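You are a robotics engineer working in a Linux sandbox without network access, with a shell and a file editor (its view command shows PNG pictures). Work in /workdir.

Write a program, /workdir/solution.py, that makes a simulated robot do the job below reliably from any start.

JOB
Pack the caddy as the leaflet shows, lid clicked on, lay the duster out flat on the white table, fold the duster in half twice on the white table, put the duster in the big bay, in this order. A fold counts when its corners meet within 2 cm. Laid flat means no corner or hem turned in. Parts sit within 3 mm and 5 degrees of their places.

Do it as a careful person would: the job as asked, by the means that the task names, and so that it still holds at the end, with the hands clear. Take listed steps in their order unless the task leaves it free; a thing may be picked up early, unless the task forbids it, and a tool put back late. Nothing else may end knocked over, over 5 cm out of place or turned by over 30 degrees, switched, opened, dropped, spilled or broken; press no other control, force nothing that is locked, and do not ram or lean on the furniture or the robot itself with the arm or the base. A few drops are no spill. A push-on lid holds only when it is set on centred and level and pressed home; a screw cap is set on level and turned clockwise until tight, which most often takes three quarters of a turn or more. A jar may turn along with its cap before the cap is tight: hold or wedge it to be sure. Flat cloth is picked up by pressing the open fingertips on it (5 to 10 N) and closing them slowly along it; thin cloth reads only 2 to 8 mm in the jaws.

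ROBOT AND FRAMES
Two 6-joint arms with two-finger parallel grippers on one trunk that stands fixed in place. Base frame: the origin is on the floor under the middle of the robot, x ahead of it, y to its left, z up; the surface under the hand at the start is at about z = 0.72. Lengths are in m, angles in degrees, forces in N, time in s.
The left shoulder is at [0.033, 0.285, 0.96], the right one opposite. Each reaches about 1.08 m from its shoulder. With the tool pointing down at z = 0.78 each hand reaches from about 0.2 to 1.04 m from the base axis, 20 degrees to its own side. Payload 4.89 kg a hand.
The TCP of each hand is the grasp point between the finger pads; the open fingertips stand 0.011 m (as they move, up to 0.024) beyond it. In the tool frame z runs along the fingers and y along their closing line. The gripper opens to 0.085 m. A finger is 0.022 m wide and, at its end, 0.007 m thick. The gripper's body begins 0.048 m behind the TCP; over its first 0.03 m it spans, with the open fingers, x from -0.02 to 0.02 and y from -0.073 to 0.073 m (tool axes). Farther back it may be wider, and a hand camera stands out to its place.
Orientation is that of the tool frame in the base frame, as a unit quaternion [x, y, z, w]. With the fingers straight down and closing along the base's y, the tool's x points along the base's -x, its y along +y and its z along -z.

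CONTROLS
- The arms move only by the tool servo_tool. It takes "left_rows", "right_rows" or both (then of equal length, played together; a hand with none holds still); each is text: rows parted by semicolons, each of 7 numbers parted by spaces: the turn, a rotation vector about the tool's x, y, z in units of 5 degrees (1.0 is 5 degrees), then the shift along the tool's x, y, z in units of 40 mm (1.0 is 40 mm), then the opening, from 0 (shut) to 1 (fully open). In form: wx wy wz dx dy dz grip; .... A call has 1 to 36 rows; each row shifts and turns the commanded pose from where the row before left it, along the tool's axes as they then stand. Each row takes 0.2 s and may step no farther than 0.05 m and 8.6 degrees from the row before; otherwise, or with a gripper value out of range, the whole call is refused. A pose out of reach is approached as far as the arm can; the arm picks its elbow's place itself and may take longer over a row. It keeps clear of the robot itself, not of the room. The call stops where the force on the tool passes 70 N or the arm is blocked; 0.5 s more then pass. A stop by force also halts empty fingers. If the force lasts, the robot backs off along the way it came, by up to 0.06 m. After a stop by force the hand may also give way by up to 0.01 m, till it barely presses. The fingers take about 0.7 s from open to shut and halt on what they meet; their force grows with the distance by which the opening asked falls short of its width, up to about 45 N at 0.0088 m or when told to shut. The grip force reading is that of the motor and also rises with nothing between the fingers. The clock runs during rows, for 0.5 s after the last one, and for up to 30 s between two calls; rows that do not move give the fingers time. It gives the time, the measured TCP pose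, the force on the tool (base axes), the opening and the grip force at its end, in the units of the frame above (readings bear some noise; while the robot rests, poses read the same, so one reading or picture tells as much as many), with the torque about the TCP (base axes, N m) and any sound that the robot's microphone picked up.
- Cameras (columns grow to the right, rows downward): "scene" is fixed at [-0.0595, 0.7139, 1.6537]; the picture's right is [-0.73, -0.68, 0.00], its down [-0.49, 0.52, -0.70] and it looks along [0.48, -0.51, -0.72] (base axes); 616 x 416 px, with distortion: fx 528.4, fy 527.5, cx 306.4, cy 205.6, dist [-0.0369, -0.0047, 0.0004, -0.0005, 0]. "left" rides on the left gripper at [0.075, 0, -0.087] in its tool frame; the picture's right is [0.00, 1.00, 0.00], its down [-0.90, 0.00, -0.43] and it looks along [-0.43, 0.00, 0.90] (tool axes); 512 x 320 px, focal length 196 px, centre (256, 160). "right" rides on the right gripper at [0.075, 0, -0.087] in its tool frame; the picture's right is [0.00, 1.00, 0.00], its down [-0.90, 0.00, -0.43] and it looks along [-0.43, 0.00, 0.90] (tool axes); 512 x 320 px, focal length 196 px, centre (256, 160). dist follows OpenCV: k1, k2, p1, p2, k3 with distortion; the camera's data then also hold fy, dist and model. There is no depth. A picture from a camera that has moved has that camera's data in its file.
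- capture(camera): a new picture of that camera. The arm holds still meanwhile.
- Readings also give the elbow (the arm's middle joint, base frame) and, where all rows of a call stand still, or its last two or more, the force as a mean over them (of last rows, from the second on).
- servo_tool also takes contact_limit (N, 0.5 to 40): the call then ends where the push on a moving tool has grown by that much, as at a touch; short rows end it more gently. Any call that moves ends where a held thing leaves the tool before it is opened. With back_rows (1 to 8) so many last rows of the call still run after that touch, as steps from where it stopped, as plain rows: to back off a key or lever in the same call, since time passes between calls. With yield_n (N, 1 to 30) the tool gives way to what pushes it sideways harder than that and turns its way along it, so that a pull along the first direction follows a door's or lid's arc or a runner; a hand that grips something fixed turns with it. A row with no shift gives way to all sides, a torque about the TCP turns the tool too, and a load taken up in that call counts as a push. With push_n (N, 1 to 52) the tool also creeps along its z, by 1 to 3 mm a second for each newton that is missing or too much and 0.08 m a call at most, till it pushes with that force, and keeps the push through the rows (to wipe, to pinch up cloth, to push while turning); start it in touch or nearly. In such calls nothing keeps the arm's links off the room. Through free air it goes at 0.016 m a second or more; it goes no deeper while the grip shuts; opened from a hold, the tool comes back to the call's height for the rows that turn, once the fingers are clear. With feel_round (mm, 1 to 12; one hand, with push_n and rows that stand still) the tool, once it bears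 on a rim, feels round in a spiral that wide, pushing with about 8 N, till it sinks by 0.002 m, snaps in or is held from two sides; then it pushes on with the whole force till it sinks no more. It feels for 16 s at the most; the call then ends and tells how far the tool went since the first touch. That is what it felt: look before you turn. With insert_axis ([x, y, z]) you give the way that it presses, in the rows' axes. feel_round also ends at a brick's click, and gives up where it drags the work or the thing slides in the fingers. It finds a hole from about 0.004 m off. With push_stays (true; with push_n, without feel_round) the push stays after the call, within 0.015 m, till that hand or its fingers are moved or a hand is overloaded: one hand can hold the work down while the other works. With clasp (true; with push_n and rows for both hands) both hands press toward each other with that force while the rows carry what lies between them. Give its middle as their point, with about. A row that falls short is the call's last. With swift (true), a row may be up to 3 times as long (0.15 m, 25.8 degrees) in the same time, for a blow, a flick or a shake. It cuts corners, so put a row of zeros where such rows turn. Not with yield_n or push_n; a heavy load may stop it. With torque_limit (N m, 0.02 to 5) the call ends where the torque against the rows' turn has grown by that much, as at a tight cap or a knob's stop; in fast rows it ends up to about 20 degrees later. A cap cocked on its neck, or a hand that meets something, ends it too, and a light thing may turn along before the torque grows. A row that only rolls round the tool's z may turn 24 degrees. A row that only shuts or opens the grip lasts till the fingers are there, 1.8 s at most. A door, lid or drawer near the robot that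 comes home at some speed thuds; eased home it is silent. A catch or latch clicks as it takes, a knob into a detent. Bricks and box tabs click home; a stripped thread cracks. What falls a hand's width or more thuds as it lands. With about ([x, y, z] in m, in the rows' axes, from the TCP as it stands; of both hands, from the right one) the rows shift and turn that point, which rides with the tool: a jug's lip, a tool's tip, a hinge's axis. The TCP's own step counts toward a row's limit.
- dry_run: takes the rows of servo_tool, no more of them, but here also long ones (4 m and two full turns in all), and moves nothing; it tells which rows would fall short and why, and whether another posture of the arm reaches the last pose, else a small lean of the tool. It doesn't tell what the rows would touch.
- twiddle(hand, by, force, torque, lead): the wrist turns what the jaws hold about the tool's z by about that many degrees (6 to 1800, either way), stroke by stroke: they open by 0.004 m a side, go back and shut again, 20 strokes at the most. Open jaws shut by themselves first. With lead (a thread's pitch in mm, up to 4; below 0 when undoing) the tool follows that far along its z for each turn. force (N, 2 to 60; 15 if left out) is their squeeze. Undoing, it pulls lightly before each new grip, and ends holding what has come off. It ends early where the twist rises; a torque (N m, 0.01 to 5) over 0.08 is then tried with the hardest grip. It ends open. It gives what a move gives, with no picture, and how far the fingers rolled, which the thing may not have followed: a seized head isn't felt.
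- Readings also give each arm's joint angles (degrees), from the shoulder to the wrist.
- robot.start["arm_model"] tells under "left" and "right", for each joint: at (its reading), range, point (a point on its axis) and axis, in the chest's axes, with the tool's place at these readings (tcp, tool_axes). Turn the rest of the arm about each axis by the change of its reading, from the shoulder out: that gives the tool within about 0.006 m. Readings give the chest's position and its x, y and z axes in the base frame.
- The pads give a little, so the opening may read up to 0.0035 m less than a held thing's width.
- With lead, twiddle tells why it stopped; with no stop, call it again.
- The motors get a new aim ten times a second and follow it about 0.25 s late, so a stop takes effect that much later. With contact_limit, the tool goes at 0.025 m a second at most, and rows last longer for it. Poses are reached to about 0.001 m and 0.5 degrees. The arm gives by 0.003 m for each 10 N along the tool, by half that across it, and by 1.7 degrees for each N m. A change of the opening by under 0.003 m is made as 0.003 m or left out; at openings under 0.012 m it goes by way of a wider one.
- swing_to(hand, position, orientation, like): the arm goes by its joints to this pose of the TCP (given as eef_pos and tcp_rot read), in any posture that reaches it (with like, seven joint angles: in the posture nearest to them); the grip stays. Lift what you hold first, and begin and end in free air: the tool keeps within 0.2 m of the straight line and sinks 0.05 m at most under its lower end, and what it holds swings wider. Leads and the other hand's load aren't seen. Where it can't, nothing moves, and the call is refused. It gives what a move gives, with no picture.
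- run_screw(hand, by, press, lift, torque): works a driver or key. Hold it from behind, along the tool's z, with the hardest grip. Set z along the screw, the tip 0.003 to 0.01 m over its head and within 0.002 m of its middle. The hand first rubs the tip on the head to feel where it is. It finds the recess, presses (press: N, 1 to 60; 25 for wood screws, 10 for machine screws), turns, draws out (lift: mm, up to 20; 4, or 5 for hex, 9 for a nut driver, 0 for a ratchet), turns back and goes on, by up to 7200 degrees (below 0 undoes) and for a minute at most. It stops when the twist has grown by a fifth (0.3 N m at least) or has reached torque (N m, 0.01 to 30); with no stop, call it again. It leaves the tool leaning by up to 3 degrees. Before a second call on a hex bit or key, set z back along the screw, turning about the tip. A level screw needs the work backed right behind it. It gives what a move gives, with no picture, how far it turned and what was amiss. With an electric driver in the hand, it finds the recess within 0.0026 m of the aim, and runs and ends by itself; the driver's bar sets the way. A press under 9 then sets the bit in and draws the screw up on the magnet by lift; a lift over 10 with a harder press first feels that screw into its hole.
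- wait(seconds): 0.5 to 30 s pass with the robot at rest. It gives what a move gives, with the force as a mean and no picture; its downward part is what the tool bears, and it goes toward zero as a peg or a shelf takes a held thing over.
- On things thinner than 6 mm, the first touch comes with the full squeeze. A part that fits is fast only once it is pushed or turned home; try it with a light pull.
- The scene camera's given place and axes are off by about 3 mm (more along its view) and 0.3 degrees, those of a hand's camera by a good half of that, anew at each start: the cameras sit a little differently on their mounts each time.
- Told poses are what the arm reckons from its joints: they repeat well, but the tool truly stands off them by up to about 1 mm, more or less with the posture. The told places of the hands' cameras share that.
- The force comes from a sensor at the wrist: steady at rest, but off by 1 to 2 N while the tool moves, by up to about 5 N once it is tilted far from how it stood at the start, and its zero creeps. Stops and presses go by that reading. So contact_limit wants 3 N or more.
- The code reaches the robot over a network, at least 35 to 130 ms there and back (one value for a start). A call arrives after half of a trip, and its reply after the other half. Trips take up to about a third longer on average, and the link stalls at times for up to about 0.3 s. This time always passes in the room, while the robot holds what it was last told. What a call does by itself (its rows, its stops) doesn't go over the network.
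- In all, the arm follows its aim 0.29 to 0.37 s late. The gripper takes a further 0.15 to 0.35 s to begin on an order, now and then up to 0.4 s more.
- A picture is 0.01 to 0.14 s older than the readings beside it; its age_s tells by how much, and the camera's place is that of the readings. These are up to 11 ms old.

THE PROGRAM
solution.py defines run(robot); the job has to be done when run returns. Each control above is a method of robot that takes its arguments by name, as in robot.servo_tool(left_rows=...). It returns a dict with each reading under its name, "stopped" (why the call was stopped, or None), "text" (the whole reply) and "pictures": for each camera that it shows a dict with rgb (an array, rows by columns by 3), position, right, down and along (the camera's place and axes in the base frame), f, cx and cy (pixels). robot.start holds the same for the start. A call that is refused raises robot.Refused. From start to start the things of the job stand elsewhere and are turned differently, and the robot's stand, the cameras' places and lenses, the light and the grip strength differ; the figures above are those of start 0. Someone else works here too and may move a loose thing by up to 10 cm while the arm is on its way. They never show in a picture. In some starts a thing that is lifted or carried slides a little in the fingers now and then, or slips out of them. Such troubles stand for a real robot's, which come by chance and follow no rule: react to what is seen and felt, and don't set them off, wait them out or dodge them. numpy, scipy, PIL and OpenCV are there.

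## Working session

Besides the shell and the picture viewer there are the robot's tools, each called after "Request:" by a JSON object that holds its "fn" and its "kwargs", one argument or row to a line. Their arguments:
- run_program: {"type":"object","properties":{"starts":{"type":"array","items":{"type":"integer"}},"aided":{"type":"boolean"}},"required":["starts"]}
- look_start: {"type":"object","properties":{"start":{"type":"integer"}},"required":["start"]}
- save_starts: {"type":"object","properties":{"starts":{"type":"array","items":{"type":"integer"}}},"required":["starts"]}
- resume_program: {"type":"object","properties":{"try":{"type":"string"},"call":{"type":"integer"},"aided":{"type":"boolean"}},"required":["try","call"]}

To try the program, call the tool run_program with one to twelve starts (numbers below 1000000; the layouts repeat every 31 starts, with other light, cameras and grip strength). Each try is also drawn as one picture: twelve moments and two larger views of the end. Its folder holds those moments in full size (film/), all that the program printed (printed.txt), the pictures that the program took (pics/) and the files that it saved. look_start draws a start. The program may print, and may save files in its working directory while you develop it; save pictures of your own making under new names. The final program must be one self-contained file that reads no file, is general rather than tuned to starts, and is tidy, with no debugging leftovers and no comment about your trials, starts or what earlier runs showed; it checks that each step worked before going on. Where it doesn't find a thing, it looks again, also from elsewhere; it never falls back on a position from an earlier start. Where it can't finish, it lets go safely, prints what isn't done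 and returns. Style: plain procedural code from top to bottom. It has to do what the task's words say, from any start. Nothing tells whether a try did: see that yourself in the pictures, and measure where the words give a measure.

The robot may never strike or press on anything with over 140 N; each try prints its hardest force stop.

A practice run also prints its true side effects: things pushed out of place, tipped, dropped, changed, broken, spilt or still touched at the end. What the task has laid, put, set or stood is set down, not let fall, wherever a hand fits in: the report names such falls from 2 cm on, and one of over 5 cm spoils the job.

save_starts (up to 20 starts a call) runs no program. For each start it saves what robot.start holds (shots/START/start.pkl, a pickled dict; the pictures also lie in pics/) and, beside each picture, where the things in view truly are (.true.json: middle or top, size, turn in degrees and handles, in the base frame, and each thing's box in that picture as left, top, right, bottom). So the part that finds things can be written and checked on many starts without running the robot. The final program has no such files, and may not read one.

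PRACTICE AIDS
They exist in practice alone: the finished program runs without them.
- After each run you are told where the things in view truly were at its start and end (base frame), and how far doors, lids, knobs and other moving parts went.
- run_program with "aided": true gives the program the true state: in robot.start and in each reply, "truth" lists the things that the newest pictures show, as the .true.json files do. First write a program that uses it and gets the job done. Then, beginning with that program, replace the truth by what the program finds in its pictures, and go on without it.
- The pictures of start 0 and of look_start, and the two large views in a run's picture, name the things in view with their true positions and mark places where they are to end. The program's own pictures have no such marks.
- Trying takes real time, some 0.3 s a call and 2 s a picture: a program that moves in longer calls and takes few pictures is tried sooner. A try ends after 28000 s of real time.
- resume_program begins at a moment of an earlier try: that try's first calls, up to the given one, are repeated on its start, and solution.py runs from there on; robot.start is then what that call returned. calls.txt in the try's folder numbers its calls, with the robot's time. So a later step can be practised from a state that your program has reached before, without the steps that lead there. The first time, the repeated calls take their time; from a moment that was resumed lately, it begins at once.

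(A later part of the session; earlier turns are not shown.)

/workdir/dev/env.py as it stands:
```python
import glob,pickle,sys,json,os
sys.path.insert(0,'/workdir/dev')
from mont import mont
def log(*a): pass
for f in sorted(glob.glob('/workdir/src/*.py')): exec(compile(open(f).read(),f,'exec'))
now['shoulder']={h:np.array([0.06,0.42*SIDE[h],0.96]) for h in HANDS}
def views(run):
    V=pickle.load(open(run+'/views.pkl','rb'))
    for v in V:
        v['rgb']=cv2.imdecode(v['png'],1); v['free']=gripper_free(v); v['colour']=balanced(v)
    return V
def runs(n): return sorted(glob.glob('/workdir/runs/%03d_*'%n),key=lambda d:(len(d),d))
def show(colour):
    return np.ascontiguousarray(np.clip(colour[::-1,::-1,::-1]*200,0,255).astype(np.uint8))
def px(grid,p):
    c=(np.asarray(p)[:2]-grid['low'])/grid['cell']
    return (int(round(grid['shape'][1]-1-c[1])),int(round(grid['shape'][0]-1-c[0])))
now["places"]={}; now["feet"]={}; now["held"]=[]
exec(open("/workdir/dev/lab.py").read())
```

```bash
cd /workdir; cat src/g_folds.py; cat dev/wrap.py; cat dev/t.py; cat dev/ed.py
```

```text
# ---------------------------------------------------------------- folding over from the table's edge
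# The strip is slid till its end overhangs the near edge. There one finger gets under both layers,
# so that they are taken without a crease, and the end is rolled over onto the far one.

SCOOP_GAP = 0.07
SCOOP_PATH = [(0.04, -0.026), (0.005, -0.026), (0.005, 0.006)]


def finger_pose(point, lean, gap, side, yaw=-90.0):
    """A hand that leans along its closing line, with the inner edge of its rear (-1) or front (1) fingertip at a point."""
    p = pose(point, point[2], yaw, lean * toward(yaw + 90))
    p[:3] -= axes(p) @ [0.0, side * gap / 2, tip_length(gap)]
    return p


def scooping(hand, y, beyond, above, gap=SCOOP_GAP):
    """A hand that leans ahead, with the lower fingertip this far beyond the table's near edge and above its top."""
    return finger_pose([now["edge"] - beyond, y, TABLE_Z + above], -SIDE[hand] * SCOOP_LEAN, gap, SIDE[hand], SIDE[hand] * 90)


def way_down(hand, y):
    """The poses that bring a hand down beside the table's near edge."""
    beside = scooping(hand, y, *SCOOP_PATH[0])
    return [at_height(beside, 0.92), raised(beside, 0.05), beside]


def scooping_line(robot, hand, choices):
    """The first y of these at which a hand can get under what overhangs the table's edge, or None."""
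    routes = ((y, way_down(hand, y) + [scooping(hand, y, 0.0, 0.005, 0.0)]) for y in choices)
    return next((y for y, route in routes if arms_can(robot, approach({})[:2] + [{hand: p} for p in route])), None)


def scoop(robot, hand, y, layers):
    """From beside the table, lift one finger under the cloth that overhangs, and shut the other on it."""
    go(robot, {hand: [scooping(hand, y, *station) for station in SCOOP_PATH[1:]]}, speed=0.06, rest=1)
    if layers == 4: snap(robot, hand); say("under")  # dev
    gaps = np.linspace(SCOOP_GAP, 0.0, 13)
    play(robot, {hand: [(scooping(hand, y, *SCOOP_PATH[-1], lagging), gap) for lagging, gap in zip(gaps, [*gaps[1:], 0.0])]})
    set_jaws(robot, [hand], 0.0)
    log("SCOOP", layers, width(hand)); snap(robot, hand)  # dev
    if width(hand) < 0.0007 + 0.00055 * layers:
        raise Trouble("the duster's edge was not caught")


def shove(robot, place, across, legs):
    """Press two fingertips on the folded duster, either side of a place, and slide it over the table by these shifts and turns."""
    half_turn = sum(spin for _, spin in legs) / 2
    p = tips_pose(place, TABLE_Z + 0.008, wrap(heading(across) + half_turn - 115, 180) + 25 - half_turn, (0.0, 0.0), SCOOP_GAP)
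    go(robot, routes_of(approach({"right": p})), 0.02, opening=SCOOP_GAP)
    press_evenly(robot, "right", p, dict(pleat_grip(place, across, SCOOP_GAP), push=6))
    for shift, spin in legs:
        shares = np.linspace(0.0, 1.0, math.ceil(max(length(shift) / 0.012, abs(spin) / 6)) + 2)[1:]
        play(robot, {"right": [(where("right") + pose(shift, 0.0, spin) * share, SCOOP_GAP) for share in shares]}, push_n=6, push_stays=True)
    go(robot, {"right": raised(where("right"), 0.05)}, 0.03)


def last_fold(sheet):
    """The middle of the sheet's last fold, and the way that it faces."""
    sides = np.roll(sheet["corners"], -1, axis=0) - sheet["corners"]
    i = np.argmin([leftward(unit(side)) @ now["spine"] for side in sides])
    return sheet["corners"][i] + sides[i] / 2, -leftward(unit(sides[i] - sides[i - 2]))


def turn_to(robot, sheet, facing, pivot, middle):
    """Slide the folded duster to a pivot, turn it there till its last fold faces a heading, and slide its middle to a place."""
    out = last_fold(sheet)[1]
    legs = [(pivot - sheet["middle"], 0.0), (np.zeros(2), wrap(facing - heading(out)) * 1.04), (middle - pivot, 0.0)]
    shove(robot, sheet["middle"], leftward(out), legs)
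    now["spine"], now["open"], now["duster"] = toward(facing), spun(now["open"], facing - heading(out)), middle


def feel_edge(robot, y):
    """Note where the table's near edge is, by a light touch."""
    beside = scooping("right", y, 0.02, -0.012)
    go(robot, {"right": [at_height(beside, 0.92), raised(beside, 0.04), beside]}, opening=SCOOP_GAP, rest=1)
    if not move(robot, {"right": shifted(beside, [0.04, 0.0])}, speed=0.015, contact_limit=3):
        raise Trouble("the table's edge is not to be felt")
    now["edge"] += where("right")[0] - beside[0] - 0.02
    log("EDGE", now["edge"] - TRUTH.get("white table", {"top": [0, 0]})["top"][0] + 0.304)  # dev
    go(robot, {"right": [scooping("right", y, 0.015, above) for above in (-0.012, 0.08)]}, 0.02)


def ends_of(sheet):
    """The near and the far end of a strip that lies along x, each as its right and its left corner."""
    by_x = sheet["corners"][np.argsort(sheet["corners"][:, 0])]
    return [end[np.argsort(end[:, 1])] for end in (by_x[:2], by_x[2:])]


def slide_over_edge(robot, sheet):
    """Draw the strip toward the robot till its end overhangs. Gives its length and its two open corners."""
    near, far = ends_of(sheet)
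    hem = length(far[1] - near[1])
    for _ in range(3):
        way = unit(far.mean(0) - near.mean(0))
        lacking = far[1, 0] - hem - (now["edge"] - OVERHANG)
        log("OVER", hem, lacking, heading(way))  # dev
        if abs(lacking) < 0.004 and abs(heading(way)) < 3:
            return hem, near[1], far[1]
        shove(robot, far.mean(0) - way * (hem - 0.075), leftward(way), [([-lacking - 0.08 * way[1], 0.0], -heading(way))])
        now["duster"] = np.array([now["edge"] + 0.145, near[:, 1].mean()])
        near, far = ends_of(measure_sheet(robot, 1))
    raise Trouble("the duster would not lie at the table's edge")


def corner_near(view, corner, ways):
    """Where a corner of the duster shows in a close view, given where it is expected and the ways out across its two edges."""
    outline = duster_outline([view], corner, 0.06)
    for out, along in (ways, ways[::-1]) if outline is not None else ():
        edge = outline[(np.abs((outline - corner) @ along + 0.02) < 0.011) & (np.abs((outline - corner) @ out) < 0.02)]
        if len(edge) > 15:
            corner = corner + out * np.median((edge - corner) @ out)
    return corner


def rolling(start, end, back):
    """The poses that roll a held end over from start to end, where the hand leans back by so much."""
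    stations = ((0.05, 0.035, SCOOP_LEAN), (0.25, 0.08, SCOOP_LEAN / 2), (0.55, 0.08, -back / 2), (0.8, 0.05, -back), (1.0, 0.012, -back))
    return [finger_pose([*(start + (end - start) * share), TABLE_Z + height], lean, 0.0, -1) for share, height, lean in stations]


def fold_over(robot, hem, near, far):
    """Scoop up the strip's overhanging end and lay its open corner on the far one, which is watched on the way."""
    y = near[1] - SCOOP_INSET
    go(robot, {"right": way_down("right", y)}, opening=SCOOP_GAP, rest=1)
    log("NEAR", near, K()[np.argsort(K()[:, 0])[:2]])  # dev
    near = corner_near(snap(robot, "right"), np.array([now["edge"] - 0.008, near[1]]), (toward(180), toward(90)))
    log("NEAR", near)  # dev
    scoop(robot, "right", y, 2)
    start = np.array([now["edge"] - 0.005, y])
    end = far - [0.025, SCOOP_INSET]
    back = next(back for back in range(35, -11, -5) if reachable("right", finger_pose([far[0] + 0.03, end[1], TABLE_Z + 0.02], -back, 0.0, -1)))
    carry_through(robot, [{"right": p} for p in rolling(start, end, back)[:4]], 0.08)
    log("FAR", far, K()[np.argsort(K()[:, 2])[:2]])  # dev
    far = corner_near(snap(robot, "right"), far - [0.004, 0.0], (toward(0), toward(90)))
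    bite = hem - (far[0] - start[0])
    end = far - [bite + LAND_SHORT, near[1] - y]
    log("FAR", far, bite, back)  # dev
    carry_through(robot, [{"right": rolling(start, end, back)[-1]}], 0.06, 0.008)
    snap(robot, "right")  # dev
    gaps = np.linspace(0.0, 0.024, 5)
    leaving = [finger_pose([end[0] + ahead, end[1], TABLE_Z + height], -back, gap, 1) for ahead, height, gap in
               [(0.001, 0.0115, gap) for gap in gaps] + [(bite + 0.016, 0.011, gaps[-1]), (bite + 0.025, 0.06, gaps[-1])]]
    play(robot, {"right": list(zip(leaving, [*gaps[1:], gaps[-1]]))})
    go(robot, {"right": leaving[-2:]}, 0.02, speed=0.06)
    snap(robot, "right")  # dev
    now["spine"], now["open"], now["duster"] = toward(180), toward(45), far - 0.083


def fold_again(robot, sheet):
    """Fold the strip in half and give it as it then lies. Where the robot stands too near to the table for a scoop, it takes a pleat."""
    y = scooping_line(robot, "right", now["spot"][1] + np.array([0.08, 0.11, 0.03]))
    turn_to(robot, sheet, -90.0, now["spot"], np.array([now["spot"][0], now["spot"][1] if y is None else y - 0.03]))
    if y is None:
        return fold_in_half(robot, measure_sheet(robot, 1), 2)
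    feel_edge(robot, y)
    fold_over(robot, *slide_over_edge(robot, measure_sheet(robot, 1)))
    return measure_sheet(robot, 2)


# ---------------------------------------------------------------- into the bay

def corner_over_edge(robot, sheet, y):
    """Turn the folded duster till its four corners point at the robot, and slide them over the table's edge. Gives their y."""
    for _ in range(3):
        i = np.argmax(sheet["corners"] @ now["open"])
        out = unit(unit(sheet["corners"][i] - sheet["corners"][i - 1]) + unit(sheet["corners"][i] - sheet["corners"][i - 3]))
        spin, reach = wrap(180 - heading(out)), (sheet["corners"][i] - sheet["middle"]) @ out + 0.003
        now["duster"] = np.array([now["edge"] - CORNER_OVERHANG + reach, y])
        shift = now["duster"] - sheet["middle"]
        log("CORNER", spin, shift, sheet["corners"][i], K().mean(0))  # dev
        if abs(spin) < 8 and abs(shift[0]) < 0.005 and abs(shift[1]) < 0.02:
            return sheet["corners"][i, 1]
        shove(robot, sheet["middle"], leftward(out), [(np.zeros(2), spin * 1.04), (shift, 0.0)])
        say("edge")  # dev
        sheet, now["open"] = measure_sheet(robot, 2), toward(180)
    raise Trouble("the duster would not lie at the table's edge")


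def put_in_bay(robot, sheet):
    """Scoop the folded duster up by its four corners, and draw it down across the bay from corner to corner."""
    caddy = now["places"]["caddy"]
    bay, yaw = in_base(caddy, BAY_MIDDLE), caddy[2] + 45
    y = scooping_line(robot, PACKER, caddy[1] - np.array([0.35, 0.3, 0.4]))
    if y is None:
        return pinch_into_bay(robot, sheet)
    y = corner_over_edge(robot, sheet, y)
    go(robot, routes_of(approach({})[:2]), 0.03)
    go(robot, {PACKER: way_down(PACKER, y)}, opening=SCOOP_GAP, rest=1)
    snap(robot, PACKER); say("ready")  # dev
    scoop(robot, PACKER, y, 4)
    say("scoop")  # dev
    way, held = toward(yaw + 90), tips(PACKER)[:2]
    goal = bay + way * BAY_REACH
    stations = [finger_pose([*held, TABLE_Z + height], lean, 0.0, 1, 90.0) for height, lean in ((0.04, -SCOOP_LEAN), (0.27, 0.0))]
    stations += [finger_pose([*(goal - way * back), TABLE_Z + height], lean, 0.0, 1, yaw) for back, height, lean in BAY_ROUTE]
    stations = [leaned_to_reach(PACKER, p) for p in stations]
    carry_through(robot, [{PACKER: p} for p in stations[:3]], 0.1)
    say("hang"); snap(robot, PACKER)  # dev
    carry_through(robot, [{PACKER: p} for p in stations[3:]], 0.08, 0.008)
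    say("land"); snap(robot, PACKER)  # dev
    gaps = np.linspace(0.0, 0.028, 5)
    leaving = [finger_pose([*goal, TABLE_Z + BAY_ROUTE[-1][1]], BAY_ROUTE[-1][2], gap, 1, yaw) for gap in gaps]
    play(robot, {PACKER: list(zip(leaving, [*gaps[1:], gaps[-1]]))})
    go(robot, {PACKER: [leaving[-1] + [*way * ahead, up, 0, 0, 0] for ahead, up in ((0.022, 0.008), (0.045, 0.06))]}, 0.02, speed=0.06)
    snap(robot, PACKER)  # dev


def pinch_into_bay(robot, sheet):
    """Turn the folded duster on the table, take it by its last fold, and trail it over the wall into the bay."""
    caddy = now["places"]["caddy"]
    bay, way = in_base(caddy, BAY_MIDDLE), toward(caddy[2] + 90)
    start = bay + way * ((now["spot"] - bay) @ way + 0.05)
    turn_to(robot, sheet, heading(way), start, start)
    sheet = measure_sheet(robot, 2)
    meet("turned", False)  # dev
    corners = sheet["corners"]
    middles = (corners + np.roll(corners, -1, axis=0)) / 2
    i = np.argmax(middles @ way)
    out = -leftward(unit(corners[i - 3] - corners[i]))
    grip = dict(edge_grip(middles[i], out, 4, BAY_OVERHANG, BAY_BITE), push=BAY_PUSH)
    goal = bay + way * ((grip["at"] - sheet["middle"]) @ out + BAY_FURTHER)
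    run, wall = (goal - grip["at"]) @ way, (goal - bay) @ way + 0.1
    route = [(0.3, run * 0.3 - 0.02, 0.02), (1.0, run - 0.06, 0.055), (1.0, wall - 0.045, 0.055), (1.0, 0.045, 0.03)]
    lay = take_hold(robot, [plan_lay({PACKER: grip}, heading(way) - heading(out), way, goal, route, floor=FLOOR_Z, into=["caddy"])])
    log_halves("pinch", lay, 2)  # dev
    carry_through(robot, stations_of(lay), 0.09, 0.008)
    snap(robot, PACKER); log_halves("land", lay, 2)  # dev
    let_go(robot, dict(lay, stroke=0.078))
    log_halves("end", lay, 2)  # dev


def look_in_bay(robot):
    spot = in_base(now["places"]["caddy"], BAY_MIDDLE)
    return [overhead(robot, spot, 0.3, yaw, 12.0, PACKER) for yaw in (-90.0, 0.0)]


def take_from_bay(robot):
    """Lift the duster out of the bay by its top layer and lay it on the table."""
    caddy, lays = now["places"]["caddy"], []
    way = toward(caddy[2] - 90)
    grip = dict(pleat_grip(in_base(caddy, BAY_MIDDLE), -way, 0.05), floor=FLOOR_Z + 0.008)
    for further in (0.12, 0.04, -0.04, -0.12):
        route = [(0.0, 0.0, 0.2), (0.0, 0.0, 0.36), (0.5, 0.1, 0.36), (1.0, 0.2, 0.33), (1.0, 0.13, 0.2)]
        lays.append(plan_lay({PACKER: grip}, 0.0, way, now["spot"] + way * further, route, into=["caddy"]))
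    lay = take_hold(robot, [dict(lay, cost=cost) for cost, lay in enumerate(lays) if lay])
    carry_through(robot, stations_of(lay))
    now["duster"], now["open"] = now["spot"], np.zeros(2)
    drop_everything(robot)


def draw_back(robot):
    """Slide a duster that lies at the table's edge back to the work spot."""
    outline = look_at_duster(robot)
    if outline[:, 0].min() < now["edge"] + 0.01:
        place = outline.mean(0)
        shove(robot, place, toward(90), [(np.array([max(0.08, now["spot"][0] - place[0]), 0.0]), 0.0)])
        now["duster"] = now["spot"]


# ---- development only
import pickle, traceback, time as _time
_log = open('log.txt', 'w')
_views = []
TRUTH = {}
TN = {'tin': 'little wax tin', 'lid': 'red wax lid', 'cork': 'cork block', 'brush': 'wax brush', 'stick': 'dark filler stick', 'caddy': 'polishing caddy', 'holder': 'brush holder'}
def log(*a):
    print(*[np.round(x, 4).tolist() if isinstance(x, np.ndarray) else (round(x, 4) if isinstance(x, float) else x) for x in a], file=_log, flush=True)
def print_(*a):
    log('PRINT', *a); print(*a)
def log_lay(lay):
    if _views: _views[-1]['lay'] = lay
    log('LAY', len(_views) - 1, np.array(lay.get('note', 0), float), 'cost', lay['cost'], 'way', lay['way'], 'spin', lay['spin'], *lay['poses'].values())
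def true_skew(sheet):
    if 'duster' not in TRUTH: return 0.0
    K = np.array(TRUTH['duster']['own_corners'])[:, :2]
    K = K[[np.argmin(np.linalg.norm(K - c, axis=1)) for c in sheet['corners']]]
    return np.array([length(K[0] - K[2]), length(K[1] - K[3])])
class Logged:
    def __init__(self, robot):
        self.robot = robot; self.start = robot.start; self.Refused = robot.Refused; self.n = 0
        for t in robot.start.get('truth', []): TRUTH[t['name']] = t
    def __getattr__(self, name):
        def call(**kw):
            r = getattr(self.robot, name)(**kw)
            self.n += 1
            for t in r.get('truth', []): TRUTH[t['name']] = t
            who = '<'.join(f.name for f in traceback.extract_stack()[-2:-7:-1] if f.name not in ('play', 'move', 'go', 'run', '<module>', '_run', 'snap'))
            if name == 'dry_run':
                log('#%d' % self.n, 'dry', r['text'].replace('\n', ' | ')[:260])
            elif name == 'capture':
                d = [t for t in r.get('truth', []) if t['name'] == 'duster']
                log('#%d' % self.n, 'capture', len(_views), kw['camera'], who, *([d[0]['own_corners'], d[0]['lies_open'], d[0]['top_z']] if d else []))
            else:
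                s = ''
                for h in HANDS:
                    if h + '_rows' in kw or (name != 'servo_tool' and h + '_eef_pos' in r):
                        if h + '_eef_pos' not in r: continue
                        p = pose_from_axes(np.array(r[h + '_eef_pos']), Rotation.from_quat(r[h + '_tcp_rot']).as_matrix(), 0)
                        s += ' %s%d[%.4f %.4f %.4f|%.1f %.1f %.1f] F%s w%.4f' % (h[0].upper(), kw.get(h + '_rows', '').count(';') + 1, *p, r[h + '_force'], r[h + '_grip_width'])
                        if 'press' in who or 'pinch' in who or 'smooth' in who: s += ' T%s' % r[h + '_torque']
                if 'duster' in TRUTH and not any(f.name == 'pack_caddy' for f in traceback.extract_stack()) and 'overhead' not in who: s += '\n   K ' + str(np.round(np.array(TRUTH['duster']['own_corners']) * 1000).astype(int).tolist())
                extra = [l for l in r['text'].split('\n') if not l.startswith(('clock', 'left_', 'right_', 'chest', 'left joints', 'right joints', 'stops so far'))]
                log('#%d' % self.n, r.get('clock'), who, {k: v for k, v in kw.items() if not k.endswith('_rows')} or '', s, *extra)
            return r
        return call
_snap = snap
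def snap(robot, hand):
    v = _snap(robot, hand)
    _views.append({**{k: x for k, x in v.items() if k not in ('colour', 'free', 'rgb')}, 'png': cv2.imencode('.png', v['rgb'])[1], 'truth': dict(TRUTH), 'call': robot.n,
                   'who': [f.name for f in traceback.extract_stack()[-2:-7:-1]]})
    return v
_run = run
def run(robot):
    try:
        _run(Logged(robot))
    except Exception:
        log(traceback.format_exc()); print(traceback.format_exc().splitlines()[-1][:200])
    finally:
        pickle.dump(_views, open('views.pkl', 'wb'))
from env import *
def rough(v,middle,z):
    outline=duster_outline([v],middle,0.17,z)
    grid=make_grid(middle-0.15,middle+0.15,0.001)
    inside=cv2.fillPoly(np.zeros(grid['shape'],np.uint8),[np.round((outline-grid['low'])/0.001).astype(np.int32)[:,::-1]],1)
    inside=ndimage.distance_transform_edt(inside)>16
    b=np.log(from_above(v,grid,z)[0][...,:2].mean(-1)+0.02)
    c=cv2.GaussianBlur(b,(0,0),5)-cv2.GaussianBlur(b,(0,0),1.3)
    return [int((c[inside]>t).sum()) for t in (0.04,0.06,0.1)]
for n in (69,70,71,73,74,75):
  for d in runs(n):
    V=views(d); out=[]
    for i,v in enumerate(V):
        if 'duster' not in v['truth']: continue
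        t=v['truth']['duster']
        if ('look_in_bay' in v['who'] or 'measure_sheet' in v['who']) and t['lies_open']<0.36:
            out.append(rough(v,np.array(t['centre'][:2]),0.729 if 'look_in_bay' in v['who'] else 0.724))
    if out: print(d[-12:],str(out).replace(', ',' '))
def sub(f,a,b):
    s=open(f).read(); assert s.count(a)==1,(f,a,s.count(a)); open(f,'w').write(s.replace(a,b))
def cut(f,a,b,new=''):
    s=open(f).read(); i=s.index(a); j=s.index(b,i) if b else len(s); open(f,'w').write(s[:i]+new+s[j:])
A='src/a_motion.py'; B='src/b_pictures.py'; C='src/c_things.py'; D='src/d_packing.py'; E='src/e_duster_look.py'; F='src/f_duster.py'
```

```bash
cd /workdir; cat src/d_packing.py
```

```text
# ---------------------------------------------------------------- finding the way among the things

PACKER = "left"


def gripper_balls(p, gap):
    """The hand as balls: their middles in the base frame and their radii."""
    half, tip = gap / 2, tip_length(gap)
    balls = [(x, side * (half + 0.004), z, 0.004) for x in (-0.007, 0.0, 0.007) for side in (-1, 1) for z in (tip - 0.004, tip - 0.018)]
    balls += [(0.0, side * y, z, radius) for side in (-1, 1) for y, z, radius in
              ((half + 0.011, tip - 0.036, 0.013), (half / 2 + 0.034, -0.04, 0.016), (0.053, -0.066, 0.02), (0.018, -0.066, 0.02))]
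    balls += [(0.0, 0.0, -0.11, 0.042)] + [(0.08, y, -0.1, 0.02) for y in (-0.02, 0.02)]
    balls = np.array(balls)
    return p[:3] + balls[:, :3] @ axes(p).T, balls[:, 3]


def clearance(middles, radii, beside):
    """The least gap between the balls and the known things, other than those named."""
    things = []
    for name, place in now["places"].items():
        if name == "caddy":
            things += [(place, CADDY_SIZE, PLATE_Z, False),
                       (np.append(in_base(place, BAY_MIDDLE), place[2]), (0.23, CADDY_SIZE[1]), WALL_Z, False)] * (name not in beside)
        elif name == "holder":
            things.append((place, HOLDER_SIZE, HOLDER_Z, False))
        elif name not in beside:
            part = PARTS[name]
            things.append((place, part["size"], now["feet"][name] + part["height"], part["round"]))
    least = 1.0
    for place, size, top, rounded in things:
        local = spun(middles[:, :2] - place[:2], -place[2])
        aside = np.linalg.norm(local, axis=1) - size[0] / 2 if rounded else np.linalg.norm(np.maximum(np.abs(local) - np.array(size) / 2, 0), axis=1)
        least = min(least, (np.hypot(np.maximum(aside, 0), np.maximum(middles[:, 2] - top, 0)) - radii).min())
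    if now.get("heap") is not None:
        aside = np.linalg.norm(middles[:, None, :2] - now["heap"], axis=2).min(1)
        least = min(least, (np.hypot(aside, np.maximum(middles[:, 2] - 0.745, 0)) - radii).min() + 0.006)
    return least


def way_round(a, b):
    """The level stations from pose a to pose b that keep the hand away from the leaflet behind the caddy."""
    caddy = now["places"]["caddy"]
    local = [spun(p[:2] - caddy[:2], -caddy[2]) for p in (a, b)]
    if max(local[0][0], local[1][0]) < 0.1 or max(local[0][1], local[1][1]) < -0.2:
        return [a, b]
    corner = in_base(caddy, [0.05, min(local[0][1], local[1][1])])
    return [a, np.concatenate([corner, (a[2:] + b[2:]) / 2]), b]


def travel(robot, p, **options):
    """Bring the empty packing hand to a pose, over the top of everything on the table."""
    here = where(PACKER)
    z = max(0.86, here[2], p[2])
    stations = way_round(at_height(here, z), at_height(p, z)) if length(here[:2] - p[:2]) > 0.03 else []
    go(robot, {PACKER: [leaned_to_reach(PACKER, station) for station in stations] + [p]}, rest=1, **options)


def look_over(robot, spot, height=0.45):
    p = viewpoint(PACKER, np.array(spot, float), height)
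    here = where(PACKER)
    go(robot, {PACKER: [leaned_to_reach(PACKER, at_height(here, max(here[2], min(p[2], 1.05)))), p],
               "right": [at_height(where("right"), max(1.0, where("right")[2])), rest_pose("right")]}, rest=1, opening=FULL_OPEN)
    return snap(robot, PACKER)


# ---------------------------------------------------------------- looking for things

def find_caddy(robot):
    """Find the caddy from high above, and give the views that were taken."""
    views = []
    for spot in ((0.44, 0.12), (0.68, 0.08), (0.6, 0.35), (0.6, -0.15)):
        views.append(look_over(robot, spot))
        place = find_thing(views, "caddy", (0.25, -0.3), (1.0, 0.7), (4, 2)) if len(views) > 1 else None
        if place is not None:
            now["places"]["caddy"] = place
            return views
    raise Trouble("the caddy is not to be seen")


def find_parts(robot, names, views=()):
    """Find loose things from high above, looking from more places while any is missing."""
    caddy, views, missing = now["places"]["caddy"], list(views), list(names)
    if len(views) < 2 or caddy[0] > 0.6:
        views.append(look_over(robot, caddy[:2] + [0.12, -0.24]))
    for spot in ((-0.08, -0.24), (0.2, -0.3), (0.0, -0.45), (0.0, 0.0), None):
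        for name in list(missing):
            place = find_thing(views, name, caddy[:2] + [-0.2, -0.6], caddy[:2] + [0.38, -0.11], (3, 2))
            if place is not None:
                missing.remove(name)
                note_place(views, name, place)
        if not missing:
            outline = duster_outline(views, caddy[:2] + [0.0, -0.46])
            now["heap"] = None if outline is None else outline[::10]
            return
        if spot:
            views = views[-1:] + [look_over(robot, caddy[:2] + spot, 0.4)]
    raise Trouble("the %s is not to be seen" % missing[0])


def note_place(views, name, place):
    if name == "holder":
        fill_holder(views, place)
    else:
        now["places"][name], now["feet"][name] = place, TABLE_Z


def caddy_views(views, held=()):
    hiding = [standing_solid(name, 0.003) for name in now["packed"]] + list(held)
    return [covered(view, hiding) for view in views]


def learn_camera(robot):
    """See the pockets from three sides, which tells how the hand's camera really sits on its mount."""
    for _ in range(3):
        caddy = now["places"]["caddy"]
        views = []
        for yaw in (-80, 0, 100):
            travel(robot, leaned_to_reach(PACKER, pose(in_base(caddy, [-0.1, -0.01]), 0.82, yaw)))
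            views.append(snap(robot, PACKER))
        fit = fit_outlines(caddy_views(views), caddy, outline_model("caddy"), (10, 5, 2, 2), ["mount"])
        log("MOUNT", fit["mount"], fit["match"], fit["place"])  # dev
        if fit["match"] > 0.8:
            now["places"]["caddy"], now["mount"][PACKER] = fit["place"], now["mount"][PACKER] + fit["mount"]
            return
        find_caddy(robot)
    raise Trouble("the caddy's pockets do not show clearly")


# ---------------------------------------------------------------- taking a part

def hold_of(p, xy, foot):
    """A hand's pose as it would be if the part that it grips stood at the origin and the hand headed along x."""
    return pose(spun(p[:2] - xy, -p[3]), p[2] - foot, 0.0, spun(p[4:], -p[3]))


def holding_at(hold, place, z):
    """The hand's pose that puts the foot of the held part at a place."""
    return pose(in_base(place, hold[:2]), z + hold[2], place[2], spun(hold[4:], place[2]))


def held_foot(hold, p):
    return np.append(p[:2] - spun(hold[:2], p[3]), p[3]), p[2] - hold[2]


def seated_pose(name, hold):
    """The hand's pose that seats a part. The stick goes in with the jaws across the row of pockets."""
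    return holding_at(hold, seat_of(name) + [0, 0, -90 if name == "stick" else 0], PARTS[name]["rest"])


def plan_grasp(name):
    """The pose and opening for taking a part, clear of its neighbours and with the least lean, and what it will read.

    A cork that is only in reach by its ends is taken so, to be brought nearer."""
    part, place, foot = PARTS[name], now["places"][name], now["feet"][name]
    options = []
    for yaw in np.arange(-110, 151, 10) if part["round"] else wrap(place[2], 90) + np.arange(-90, 181, 90):
        by_ends = name == "cork" and abs(wrap(yaw - place[2], 180)) > 45
        thick = part["size"][0 if by_ends else 1]
        for p in level_poses(PACKER, place[:2], foot + part["grip"], yaw, thick, most=40):
            if by_ends or reachable(PACKER, seated_pose(name, hold_of(p, place[:2], foot))):
                for spare in (0.024, 0.012):
                    room = min(clearance(*gripper_balls(raised(p, up), thick + spare), [name]) for up in (0.0, 0.015))
                    cost = abs(yaw - 20) / 200 + length(p[4:]) / 25 + max(0.0, 0.008 - room) / 0.003 + (0.024 - spare) * 40
                    options.append((cost + 2 * by_ends, p, thick + spare, thick))
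                break
    if not options:
        raise Trouble("the %s is out of reach" % name)
    return min(options, key=lambda option: option[0])[1:]


def hover_over(name, p):
    return leaned_to_reach(PACKER, at_height(p, max(p[2] + 0.03, now["feet"][name] + PARTS[name]["height"] + 0.042)))


def look_closely(robot, name):
    """Hover over a part till it is seen right under the hand. Gives the plan to take it, or None."""
    slim = name in ("brush", "stick")
    for _ in range(4):
        p = plan_grasp(name)[0]
        over, views = hover_over(name, p), []
        for yaw in (math.copysign(65, 40 - p[3]), 0)[not slim:]:
            travel(robot, leaned_to_reach(PACKER, over + [0, 0, 0, yaw, 0, 0]), opening=FULL_OPEN)
            views.append(snap(robot, PACKER))
        sought = "holder" if name in now["in holder"] else name
        if sought in TOPS:
            known = now["places"][sought]
            fit = fit_outlines(views[-1:], known, outline_model(sought), (9, 4, 2))
            place = fit["place"] if fit["match"] > 0.85 else find_thing(views[-1:], sought, known[:2] - 0.14, known[:2] + 0.14, (7, 3, 2))
            if place is None:
                find_parts(robot, [sought])
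                continue
            note_place(views, sought, place)
        if slim:
            fit = fit_outlines(views, now["places"][name], outline_model(name, now["feet"][name]), (5, 2, 2))
            log("SLIM", name, fit["place"] - now["places"][name], fit["match"])  # dev
            if fit["match"] < 0.55:
                continue
            now["places"][name] = fit["place"] if sought == name else np.append(fit["place"][:2], now["places"][name][2])
        grasp = plan_grasp(name)
        if length(grasp[0][:2] - over[:2]) < 0.012:
            if ("colours", name) not in now:
                learn_colours(views, name)
            return grasp
    return None


def holds():
    return abs(width(PACKER) - now["thick"]) < 0.004


def grip_at(robot, p, over, gap, thick, doubt=0.004):
    """Go from a pose over a part down onto it and shut the jaws. Tells whether they hold it; if not, they come back."""
    now["thick"] = thick
    go(robot, {PACKER: over}, opening=gap, rest=1)
    if not move(robot, {PACKER: p}, contact_limit=5, rest=1) or miss(PACKER, p) < 0.005:
        set_jaws(robot, [PACKER], max(0.0, thick - 0.012), 3)
        move(robot, {PACKER: where(PACKER)}, opening=0.0)
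        now["felt"] = width(PACKER)
        if abs(width(PACKER) - thick) < doubt:
            now["thick"] = width(PACKER) if doubt > 0.004 else thick
            return True
    set_jaws(robot, [PACKER], gap)
    move(robot, {PACKER: np.atleast_2d(over)[::-1]})
    return False


def take(robot, name):
    """Grip a part that stands on the table or in the holder. Gives the hold, or None."""
    for _ in range(3):
        grasp = look_closely(robot, name)
        if grasp is None:
            break
        p, gap, thick = grasp
        top = now["feet"][name] + PARTS[name]["height"]
        if grip_at(robot, p, [hover_over(name, p), at_height(p, max(p[2], top + 0.03))], gap, thick):
            grip, place = where(PACKER), now["places"][name]
            across = toward(grip[3] + 90)
            return hold_of(grip, place[:2] + across * ((grip[:2] - place[:2]) @ across + now["jaws off"]), now["feet"][name])
    return None


# ---------------------------------------------------------------- putting a part in

def carry(robot, name, load, goal):
    """Carry a load, given as points in the tool's axes, to a pose, as low as the things on the way allow.

    Tells whether it is still held."""
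    here = where(PACKER)
    stations = way_round(here, at_height(goal, here[2]))
    route = np.vstack([np.linspace(a, b, 20) for a, b in zip(stations, stations[1:])])
    for p in route:
        while p[2] < 0.9:
            points = p[:3] + load @ axes(p).T
            if min(clearance(*gripper_balls(p, now["thick"]), [name]), clearance(points, 0.0, [name]), points[:, 2].min() - TABLE_Z) > 0.01:
                break
            p[2] += 0.003
    route[:, 2] = np.maximum.accumulate(ndimage.maximum_filter1d(route[:, 2], 5))
    stopped = move(robot, {PACKER: route[0]}, speed=0.08) or move(robot, {PACKER: [*route, goal]}, speed=0.15, rest=1)
    if stopped and holds():
        move(robot, {PACKER: [at_height(where(PACKER), route[-1, 2]), route[-1], goal]}, speed=0.1, rest=1)
    if holds() and miss(PACKER, goal) > 0.008:
        raise Trouble("the %s could not be carried to its place" % name)
    return holds()


def load_of(name, hold):
    return (part_solid(name, 0.0)[::5 if PARTS[name]["round"] else 1] - hold[:3]) @ axes(hold)


def note_caddy(place):
    now["places"]["caddy"] = place
    now["places"].update({name: seat_of(name) for name in now["packed"]})


def refit_caddy(view, hiding):
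    """Correct the caddy's place from a close view. Tells whether it showed there."""
    fit = refit(caddy_views([view], hiding), now["places"]["caddy"], outline_model("caddy"))
    log("CADDY", fit["place"] - now["places"]["caddy"], fit["match"])  # dev
    shows = fit["match"] > (0.5 if length(fit["place"][:2] - now["places"]["caddy"][:2]) < 0.003 else 0.75)
    if shows:
        note_caddy(fit["place"])
    return shows


def aim(robot, name, hold):
    """Hold the part over its seat and see the two together. Gives the hold as it is seen, or None if the part is no longer held.

    A part that has slid far in the jaws is set down."""
    for _ in range(4):
        over = raised(seated_pose(name, hold), 0.024 if name == "lid" else 0.036)
        if not carry(robot, name, load_of(name, hold), over):
            return None
        view = snap(robot, PACKER)
        place, foot = held_foot(hold, view["pose"])
        if name in ("tin", "lid"):
            fit = refit([view], place, outline_model(name, foot), ["rise"])
            off = spun(fit["place"][:2] - place[:2], -place[2])
            log("HELD", name, off, fit["rise"], fit["match"])  # dev
            if fit["match"] > 0.7:
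                hold = hold - [*off, fit["rise"], 0, 0, 0]
                if length(off) > 0.005 or fit["rise"] < -0.007:
                    set_down(robot, name, load_of(name, hold), turned_about(hold, (0, 40)))
                    return None
                now["jaws off"] = np.clip(now["jaws off"] + off[1], -0.002, 0.002)
        if refit_caddy(view, [in_base(place, part_solid(name, foot, 0.004))]):
            return hold
        if move(robot, {PACKER: leaned_to_reach(PACKER, raised(over, 0.1))}, rest=1):
            return None
        spot = now["places"]["caddy"][:2]
        place, foot = held_foot(hold, where(PACKER))
        view = covered(snap(robot, PACKER), [in_base(place, part_solid(name, foot, 0.004))])
        place = find_thing([view], "caddy", spot - 0.14, spot + 0.14, (8, 4, 2))
        if place is not None:
            note_caddy(place)
    raise Trouble("the caddy does not show clearly")


def lower_in(robot, name, seated):
    """Lower the held part into its seat, feeling round if it meets the rim. Tells whether it got past the rim."""
    rim = 0.006 if name == "lid" else PLATE_Z - FLOOR_Z
    move(robot, {PACKER: [at_height(seated, where(PACKER)[2] - 0.006), raised(seated, -0.003)]}, contact_limit=5)
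    for radius, enough in ((2, 0.003), (4, rim - 0.0035)):
        log("DEPTH", name, where(PACKER)[:3] - seated[:3])  # dev
        if where(PACKER)[2] - seated[2] > enough and holds():
            down = (axes(where(PACKER)).T @ [0.0, 0.0, -1.0]).tolist()
            play(robot, {PACKER: [(where(PACKER), 0.0)] * 2}, push_n=12, feel_round=radius, insert_axis=down)
    return where(PACKER)[2] - seated[2] < rim - 0.002 and holds()


def release(robot, rise):
    """Open the jaws a little and draw them up off the part."""
    set_jaws(robot, [PACKER], now["thick"] + 0.009)
    move(robot, {PACKER: leaned_to_reach(PACKER, raised(where(PACKER), rise))}, speed=0.12)
    set_jaws(robot, [PACKER], FULL_OPEN)


def set_down(robot, name, load, grips):
    """Stand the load on a clear spot of the table, the hand turned as one of these poses. Gives the spot, or None."""
    options = []
    for grip in grips:
        points = load @ axes(grip).T
        for spot in in_base(now["places"]["caddy"], grid_places(make_grid((-0.12, -0.33), (0.17, -0.16), 0.025)).reshape(-1, 2)):
            p = np.concatenate([spot - points.mean(0)[:2], [TABLE_Z - points[:, 2].min()], grip[3:]])
            if reachable(PACKER, p) and reachable(PACKER, raised(p, 0.03)):
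                room = min(0.06, clearance(with_height([spot], TABLE_Z), 0.0, [name]) - 0.02, 3 * clearance(*gripper_balls(p, now["thick"] + 0.01), [name]))
                options.append((0.05 * abs(length(spot - now["shoulder"][PACKER][:2]) - 0.6) + abs(grip[3]) / 20000 - room, p, spot))
    if not options:
        raise Trouble("there is no room to set the %s down" % name)
    _, p, spot = min(options, key=lambda option: option[0])
    if not carry(robot, name, load, raised(p, 0.018)):
        return None
    move(robot, {PACKER: raised(p, -0.012)}, contact_limit=4)
    release(robot, PARTS[name]["height"] + 0.02)
    return spot


def turned_about(p, yaws):
    return [pose(p, p[2], yaw, spun(p[4:], yaw - p[3])) for yaw in yaws]


# ---------------------------------------------------------------- when a part has got away

def look_for(robot, name):
    """Find how a part lies that is not where it should be, beginning under the hand."""
    spot = tips(PACKER)[:2]
    caddy = now["places"]["caddy"]
    for reach, z, yaws in ((0.1, 0.86, (-60, 25, 110)), (0.3, 1.08, (-60, 25, 110)), (0.1, 0.86, (-90, 0, 90)), (0.4, 1.08, (-90, 0, 90))):
        stand = spot if z < 1 else in_base(caddy, [-0.05, -0.14])
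        views = []
        for yaw in yaws:
            travel(robot, leaned_to_reach(PACKER, pose(np.minimum(stand, [caddy[0] + 0.05, 9]) if stand[1] > caddy[1] - 0.18 else stand, z, yaw)), opening=FULL_OPEN)
            views.append(snap(robot, PACKER))
        lie = find_lie(views, name, stand, reach)
        if lie is not None and z < 1 and length(lie[:2] - spot) < 0.07:
            refit_caddy(views[1], [lying(np.vstack(pieces_of(name)) * 1.2, lie)])
            return lie
        spot = spot if lie is None else lie[:2]
    raise Trouble("the %s got away and is not to be seen" % name)


def own_axes(name, lie):
    """A part's axes as it lies, turned over if it is the same either way up, and its tilt.

    The cork is nearly square in section: it counts as being on its side only if the jaws last found it so."""
    frame = turn(lie[3:])
    if name == "cork" and (abs(frame[2, 1]) > abs(frame[2, 2])) != (0.026 < now["felt"] < 0.0315):
        frame = frame @ turn([90, 0, 0])
    if name in ("cork", "stick") and frame[2, 2] < 0:
        frame = frame * [1, -1, -1]
    return frame, math.degrees(math.acos(np.clip(frame[2, 2], -1, 1)))


def bring_to_table(robot, name, lie):
    """Grip a part however it lies and set it on the table, tipped upright if the hand has room to lean."""
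    frame, tilt = own_axes(name, lie)
    corners = lying(np.vstack(pieces_of(name)), lie)
    tipping = 0.0 if tilt < 35 else min(tilt, 112.0 if name == "lid" else 90.0)
    if tipping and tilt < 150:
        headings = heading(frame[:, 2]) + np.array([0, 180])
    else:
        headings = np.arange(0, 360, 20) if PARTS[name]["round"] else heading(frame[:, 0]) + np.arange(0, 360, 90)
    options = []
    for yaw in wrap(headings - 20) + 20:
        way = toward(yaw) * (-1 if tilt >= 150 or toward(yaw) @ frame[:2, 2] > 0 else 1)
        thick = np.ptp(corners[:, :2] @ toward(yaw + 90))
        for lean, tipped in ((0.55 * tipping, tipping), (0.0, 0.0), (15.0, 0.0), (-15.0, 0.0), (30.0, 0.0), (-30.0, 0.0)):
            spot = lie[:2] + way * min(0.008, PARTS[name]["height"] / 2 - 0.008) * tipped / 90
            for depth in (0.012, 0.002):
                p = tips_pose(spot, max(corners[:, 2].min() + 0.002, lie[2] - depth), yaw, way * lean, thick)
                gap = min(FULL_OPEN, thick + 0.018)
                balls = gripper_balls(p, gap)
                if reachable(PACKER, p) and (balls[0][:, 2] - balls[1])[-2:].min() > TABLE_Z + 0.025:
                    cost = max(0.0, 0.004 - clearance(*balls, [name])) / 0.001 + 2 * (tipped < tipping) + abs(lean) / 200 + abs(yaw) / 400 - 30 * depth
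                    options.append((cost, p, gap, thick, p - [0, 0, 0, 0, *(way * tipped)]))
    if not options:
        raise Trouble("the %s lies out of reach" % name)
    _, p, gap, thick, tipped = min(options, key=lambda option: option[0])
    log("BRING", name, tilt, _, p, thick, tipped[4:])  # dev
    travel(robot, leaned_to_reach(PACKER, raised(p, 0.09)), opening=gap)
    if grip_at(robot, p, raised(p, corners[:, 2].max() - lie[2] + 0.025), gap, thick, 0.009):
        p = where(PACKER)
        if not move(robot, {PACKER: raised(p, 0.004 + 0.035 * (miss(PACKER, tipped) > 0.02))}, speed=0.08):
            set_down(robot, name, (corners - p[:3]) @ axes(p), turned_about(tipped, (-45, 0, 45, 90, 135)))


def recover(robot, name):
    """Find a part that got away and stand it on the table again. Tells whether it turned out to sit in its seat."""
    part = PARTS[name]
    now["in holder"].discard(name)
    for _ in range(6):
        set_jaws(robot, [PACKER], min(FULL_OPEN, width(PACKER) + 0.01))
        move(robot, {PACKER: leaned_to_reach(PACKER, at_height(where(PACKER), max(0.86, where(PACKER)[2])))}, speed=0.12)
        lie = look_for(robot, name)
        frame, tilt = own_axes(name, lie)
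        foot = lie[2] - part["height"] / 2
        now["places"][name], now["feet"][name] = np.append(lie[:2], wrap(heading(frame[:, 0]), 180)), TABLE_Z
        if tilt < 12 and length(lie[:2] - seat_of(name)[:2]) < 0.004 and foot < part["rest"] + 0.004:
            return True
        if tilt < 25 and foot < TABLE_Z + 0.008 and clearance(with_height([lie], TABLE_Z), 0.0, list(PARTS)) > part["size"][1] / 2:
            return False
        bring_to_table(robot, name, lie)
    raise Trouble("the %s could not be stood up again" % name)


# ---------------------------------------------------------------- packing

def sits_right(robot, name):
    """Look at a part that was just let go in its seat: the cork by its colour, the others by their outlines."""
    view, rest = snap(robot, PACKER), PARTS[name]["rest"]
    refit_caddy(view, [in_base(seat_of(name), part_solid(name, rest, 0.004))])
    if name == "cork":
        views = with_likeness([view], name)
        scores = [lie_score(views, pieces_of(name), upright_lie(name, seat_of(name) + [*aside, 0.0], rest))[0]
                  for aside in [(0.0, 0.0)] + [toward(way) * 0.009 for way in range(0, 360, 45)]]
        log("SITS", name, np.array(scores).round())  # dev
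        return scores[0] > 0 and np.argmax(scores) == 0
    fit = fit_outlines([view], seat_of(name), outline_model(name, rest), (5, 2))
    log("SITS", name, fit["place"] - seat_of(name), fit["match"])  # dev
    return fit["match"] > 0.4 and length(fit["place"][:2] - seat_of(name)[:2]) < 0.0035


def press_lid(robot):
    """Press the lid home with the shut fingertips. Tells whether it clicked."""
    top = PARTS["lid"]["rest"] + PARTS["lid"]["height"]
    p = level_pose(PACKER, seat_of("lid")[:2], top + 0.003, 0.0, 0.0)
    go(robot, {PACKER: raised(p, 0.015)}, opening=0.0, rest=2)
    for push in (28, 40):
        go(robot, {PACKER: p}, speed=0.08)
        play(robot, {PACKER: [(p, 0.0)] * 10}, push_n=push)
        move(robot, {PACKER: raised(p, 0.015)}, speed=0.08)
        if now["clicks"]:
            return True
    return False


def cork_is_down(robot):
    """Feel the cork's top with the shut fingertips: with one end on the rim it looks much the same, but stands higher."""
    p = level_pose(PACKER, seat_of("cork")[:2], PARTS["cork"]["rest"] + PARTS["cork"]["height"], 0.0, 0.0)
    go(robot, {PACKER: raised(p, 0.035)}, opening=0.0, rest=2)
    move(robot, {PACKER: raised(p, -0.004)}, contact_limit=4)
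    proud = where(PACKER)[2] - p[2]
    log("PROUD", proud)  # dev
    move(robot, {PACKER: raised(p, 0.035)}, speed=0.1)
    return proud < 0.0035


def put_in(robot, name):
    """One try to take a part and seat it. Tells whether it now sits in its seat."""
    hold = take(robot, name)
    if hold is None:
        if ("colours", name) not in now or name in now["in holder"]:
            raise Trouble("the %s could not be gripped" % name)
        return recover(robot, name)
    now["in holder"].discard(name)
    now["clicks"] = 0
    by_ends = now["thick"] > PARTS[name]["size"][1]
    for _ in range(0 if by_ends else 2):
        hold = aim(robot, name, hold)
        if hold is None:
            return recover(robot, name)
        if lower_in(robot, name, seated_pose(name, hold)):
            release(robot, PARTS[name]["height"] - PARTS[name]["grip"] + 0.025)
            return sits_right(robot, name) or recover(robot, name)
        if not holds():
            return recover(robot, name)
    set_down(robot, name, load_of(name, hold), turned_about(hold, (-50, 130) if by_ends else (0, 40)))
    return recover(robot, name)


def pack(robot, name):
    for _ in range(6):
        if put_in(robot, name):
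            now["places"][name], now["feet"][name] = seat_of(name), PARTS[name]["rest"]
            if press_lid(robot) if name == "lid" else name != "cork" or cork_is_down(robot):
                now["packed"].append(name)
                return
            bring_to_table(robot, name, look_for(robot, name))
            recover(robot, name)
    raise Trouble("the %s would not go into its place" % name)


def pack_caddy(robot):
    views = find_caddy(robot)
    find_parts(robot, ("holder", "cork", "tin", "lid"), views)
    learn_camera(robot)
    for name in PARTS:
        pack(robot, name)
```

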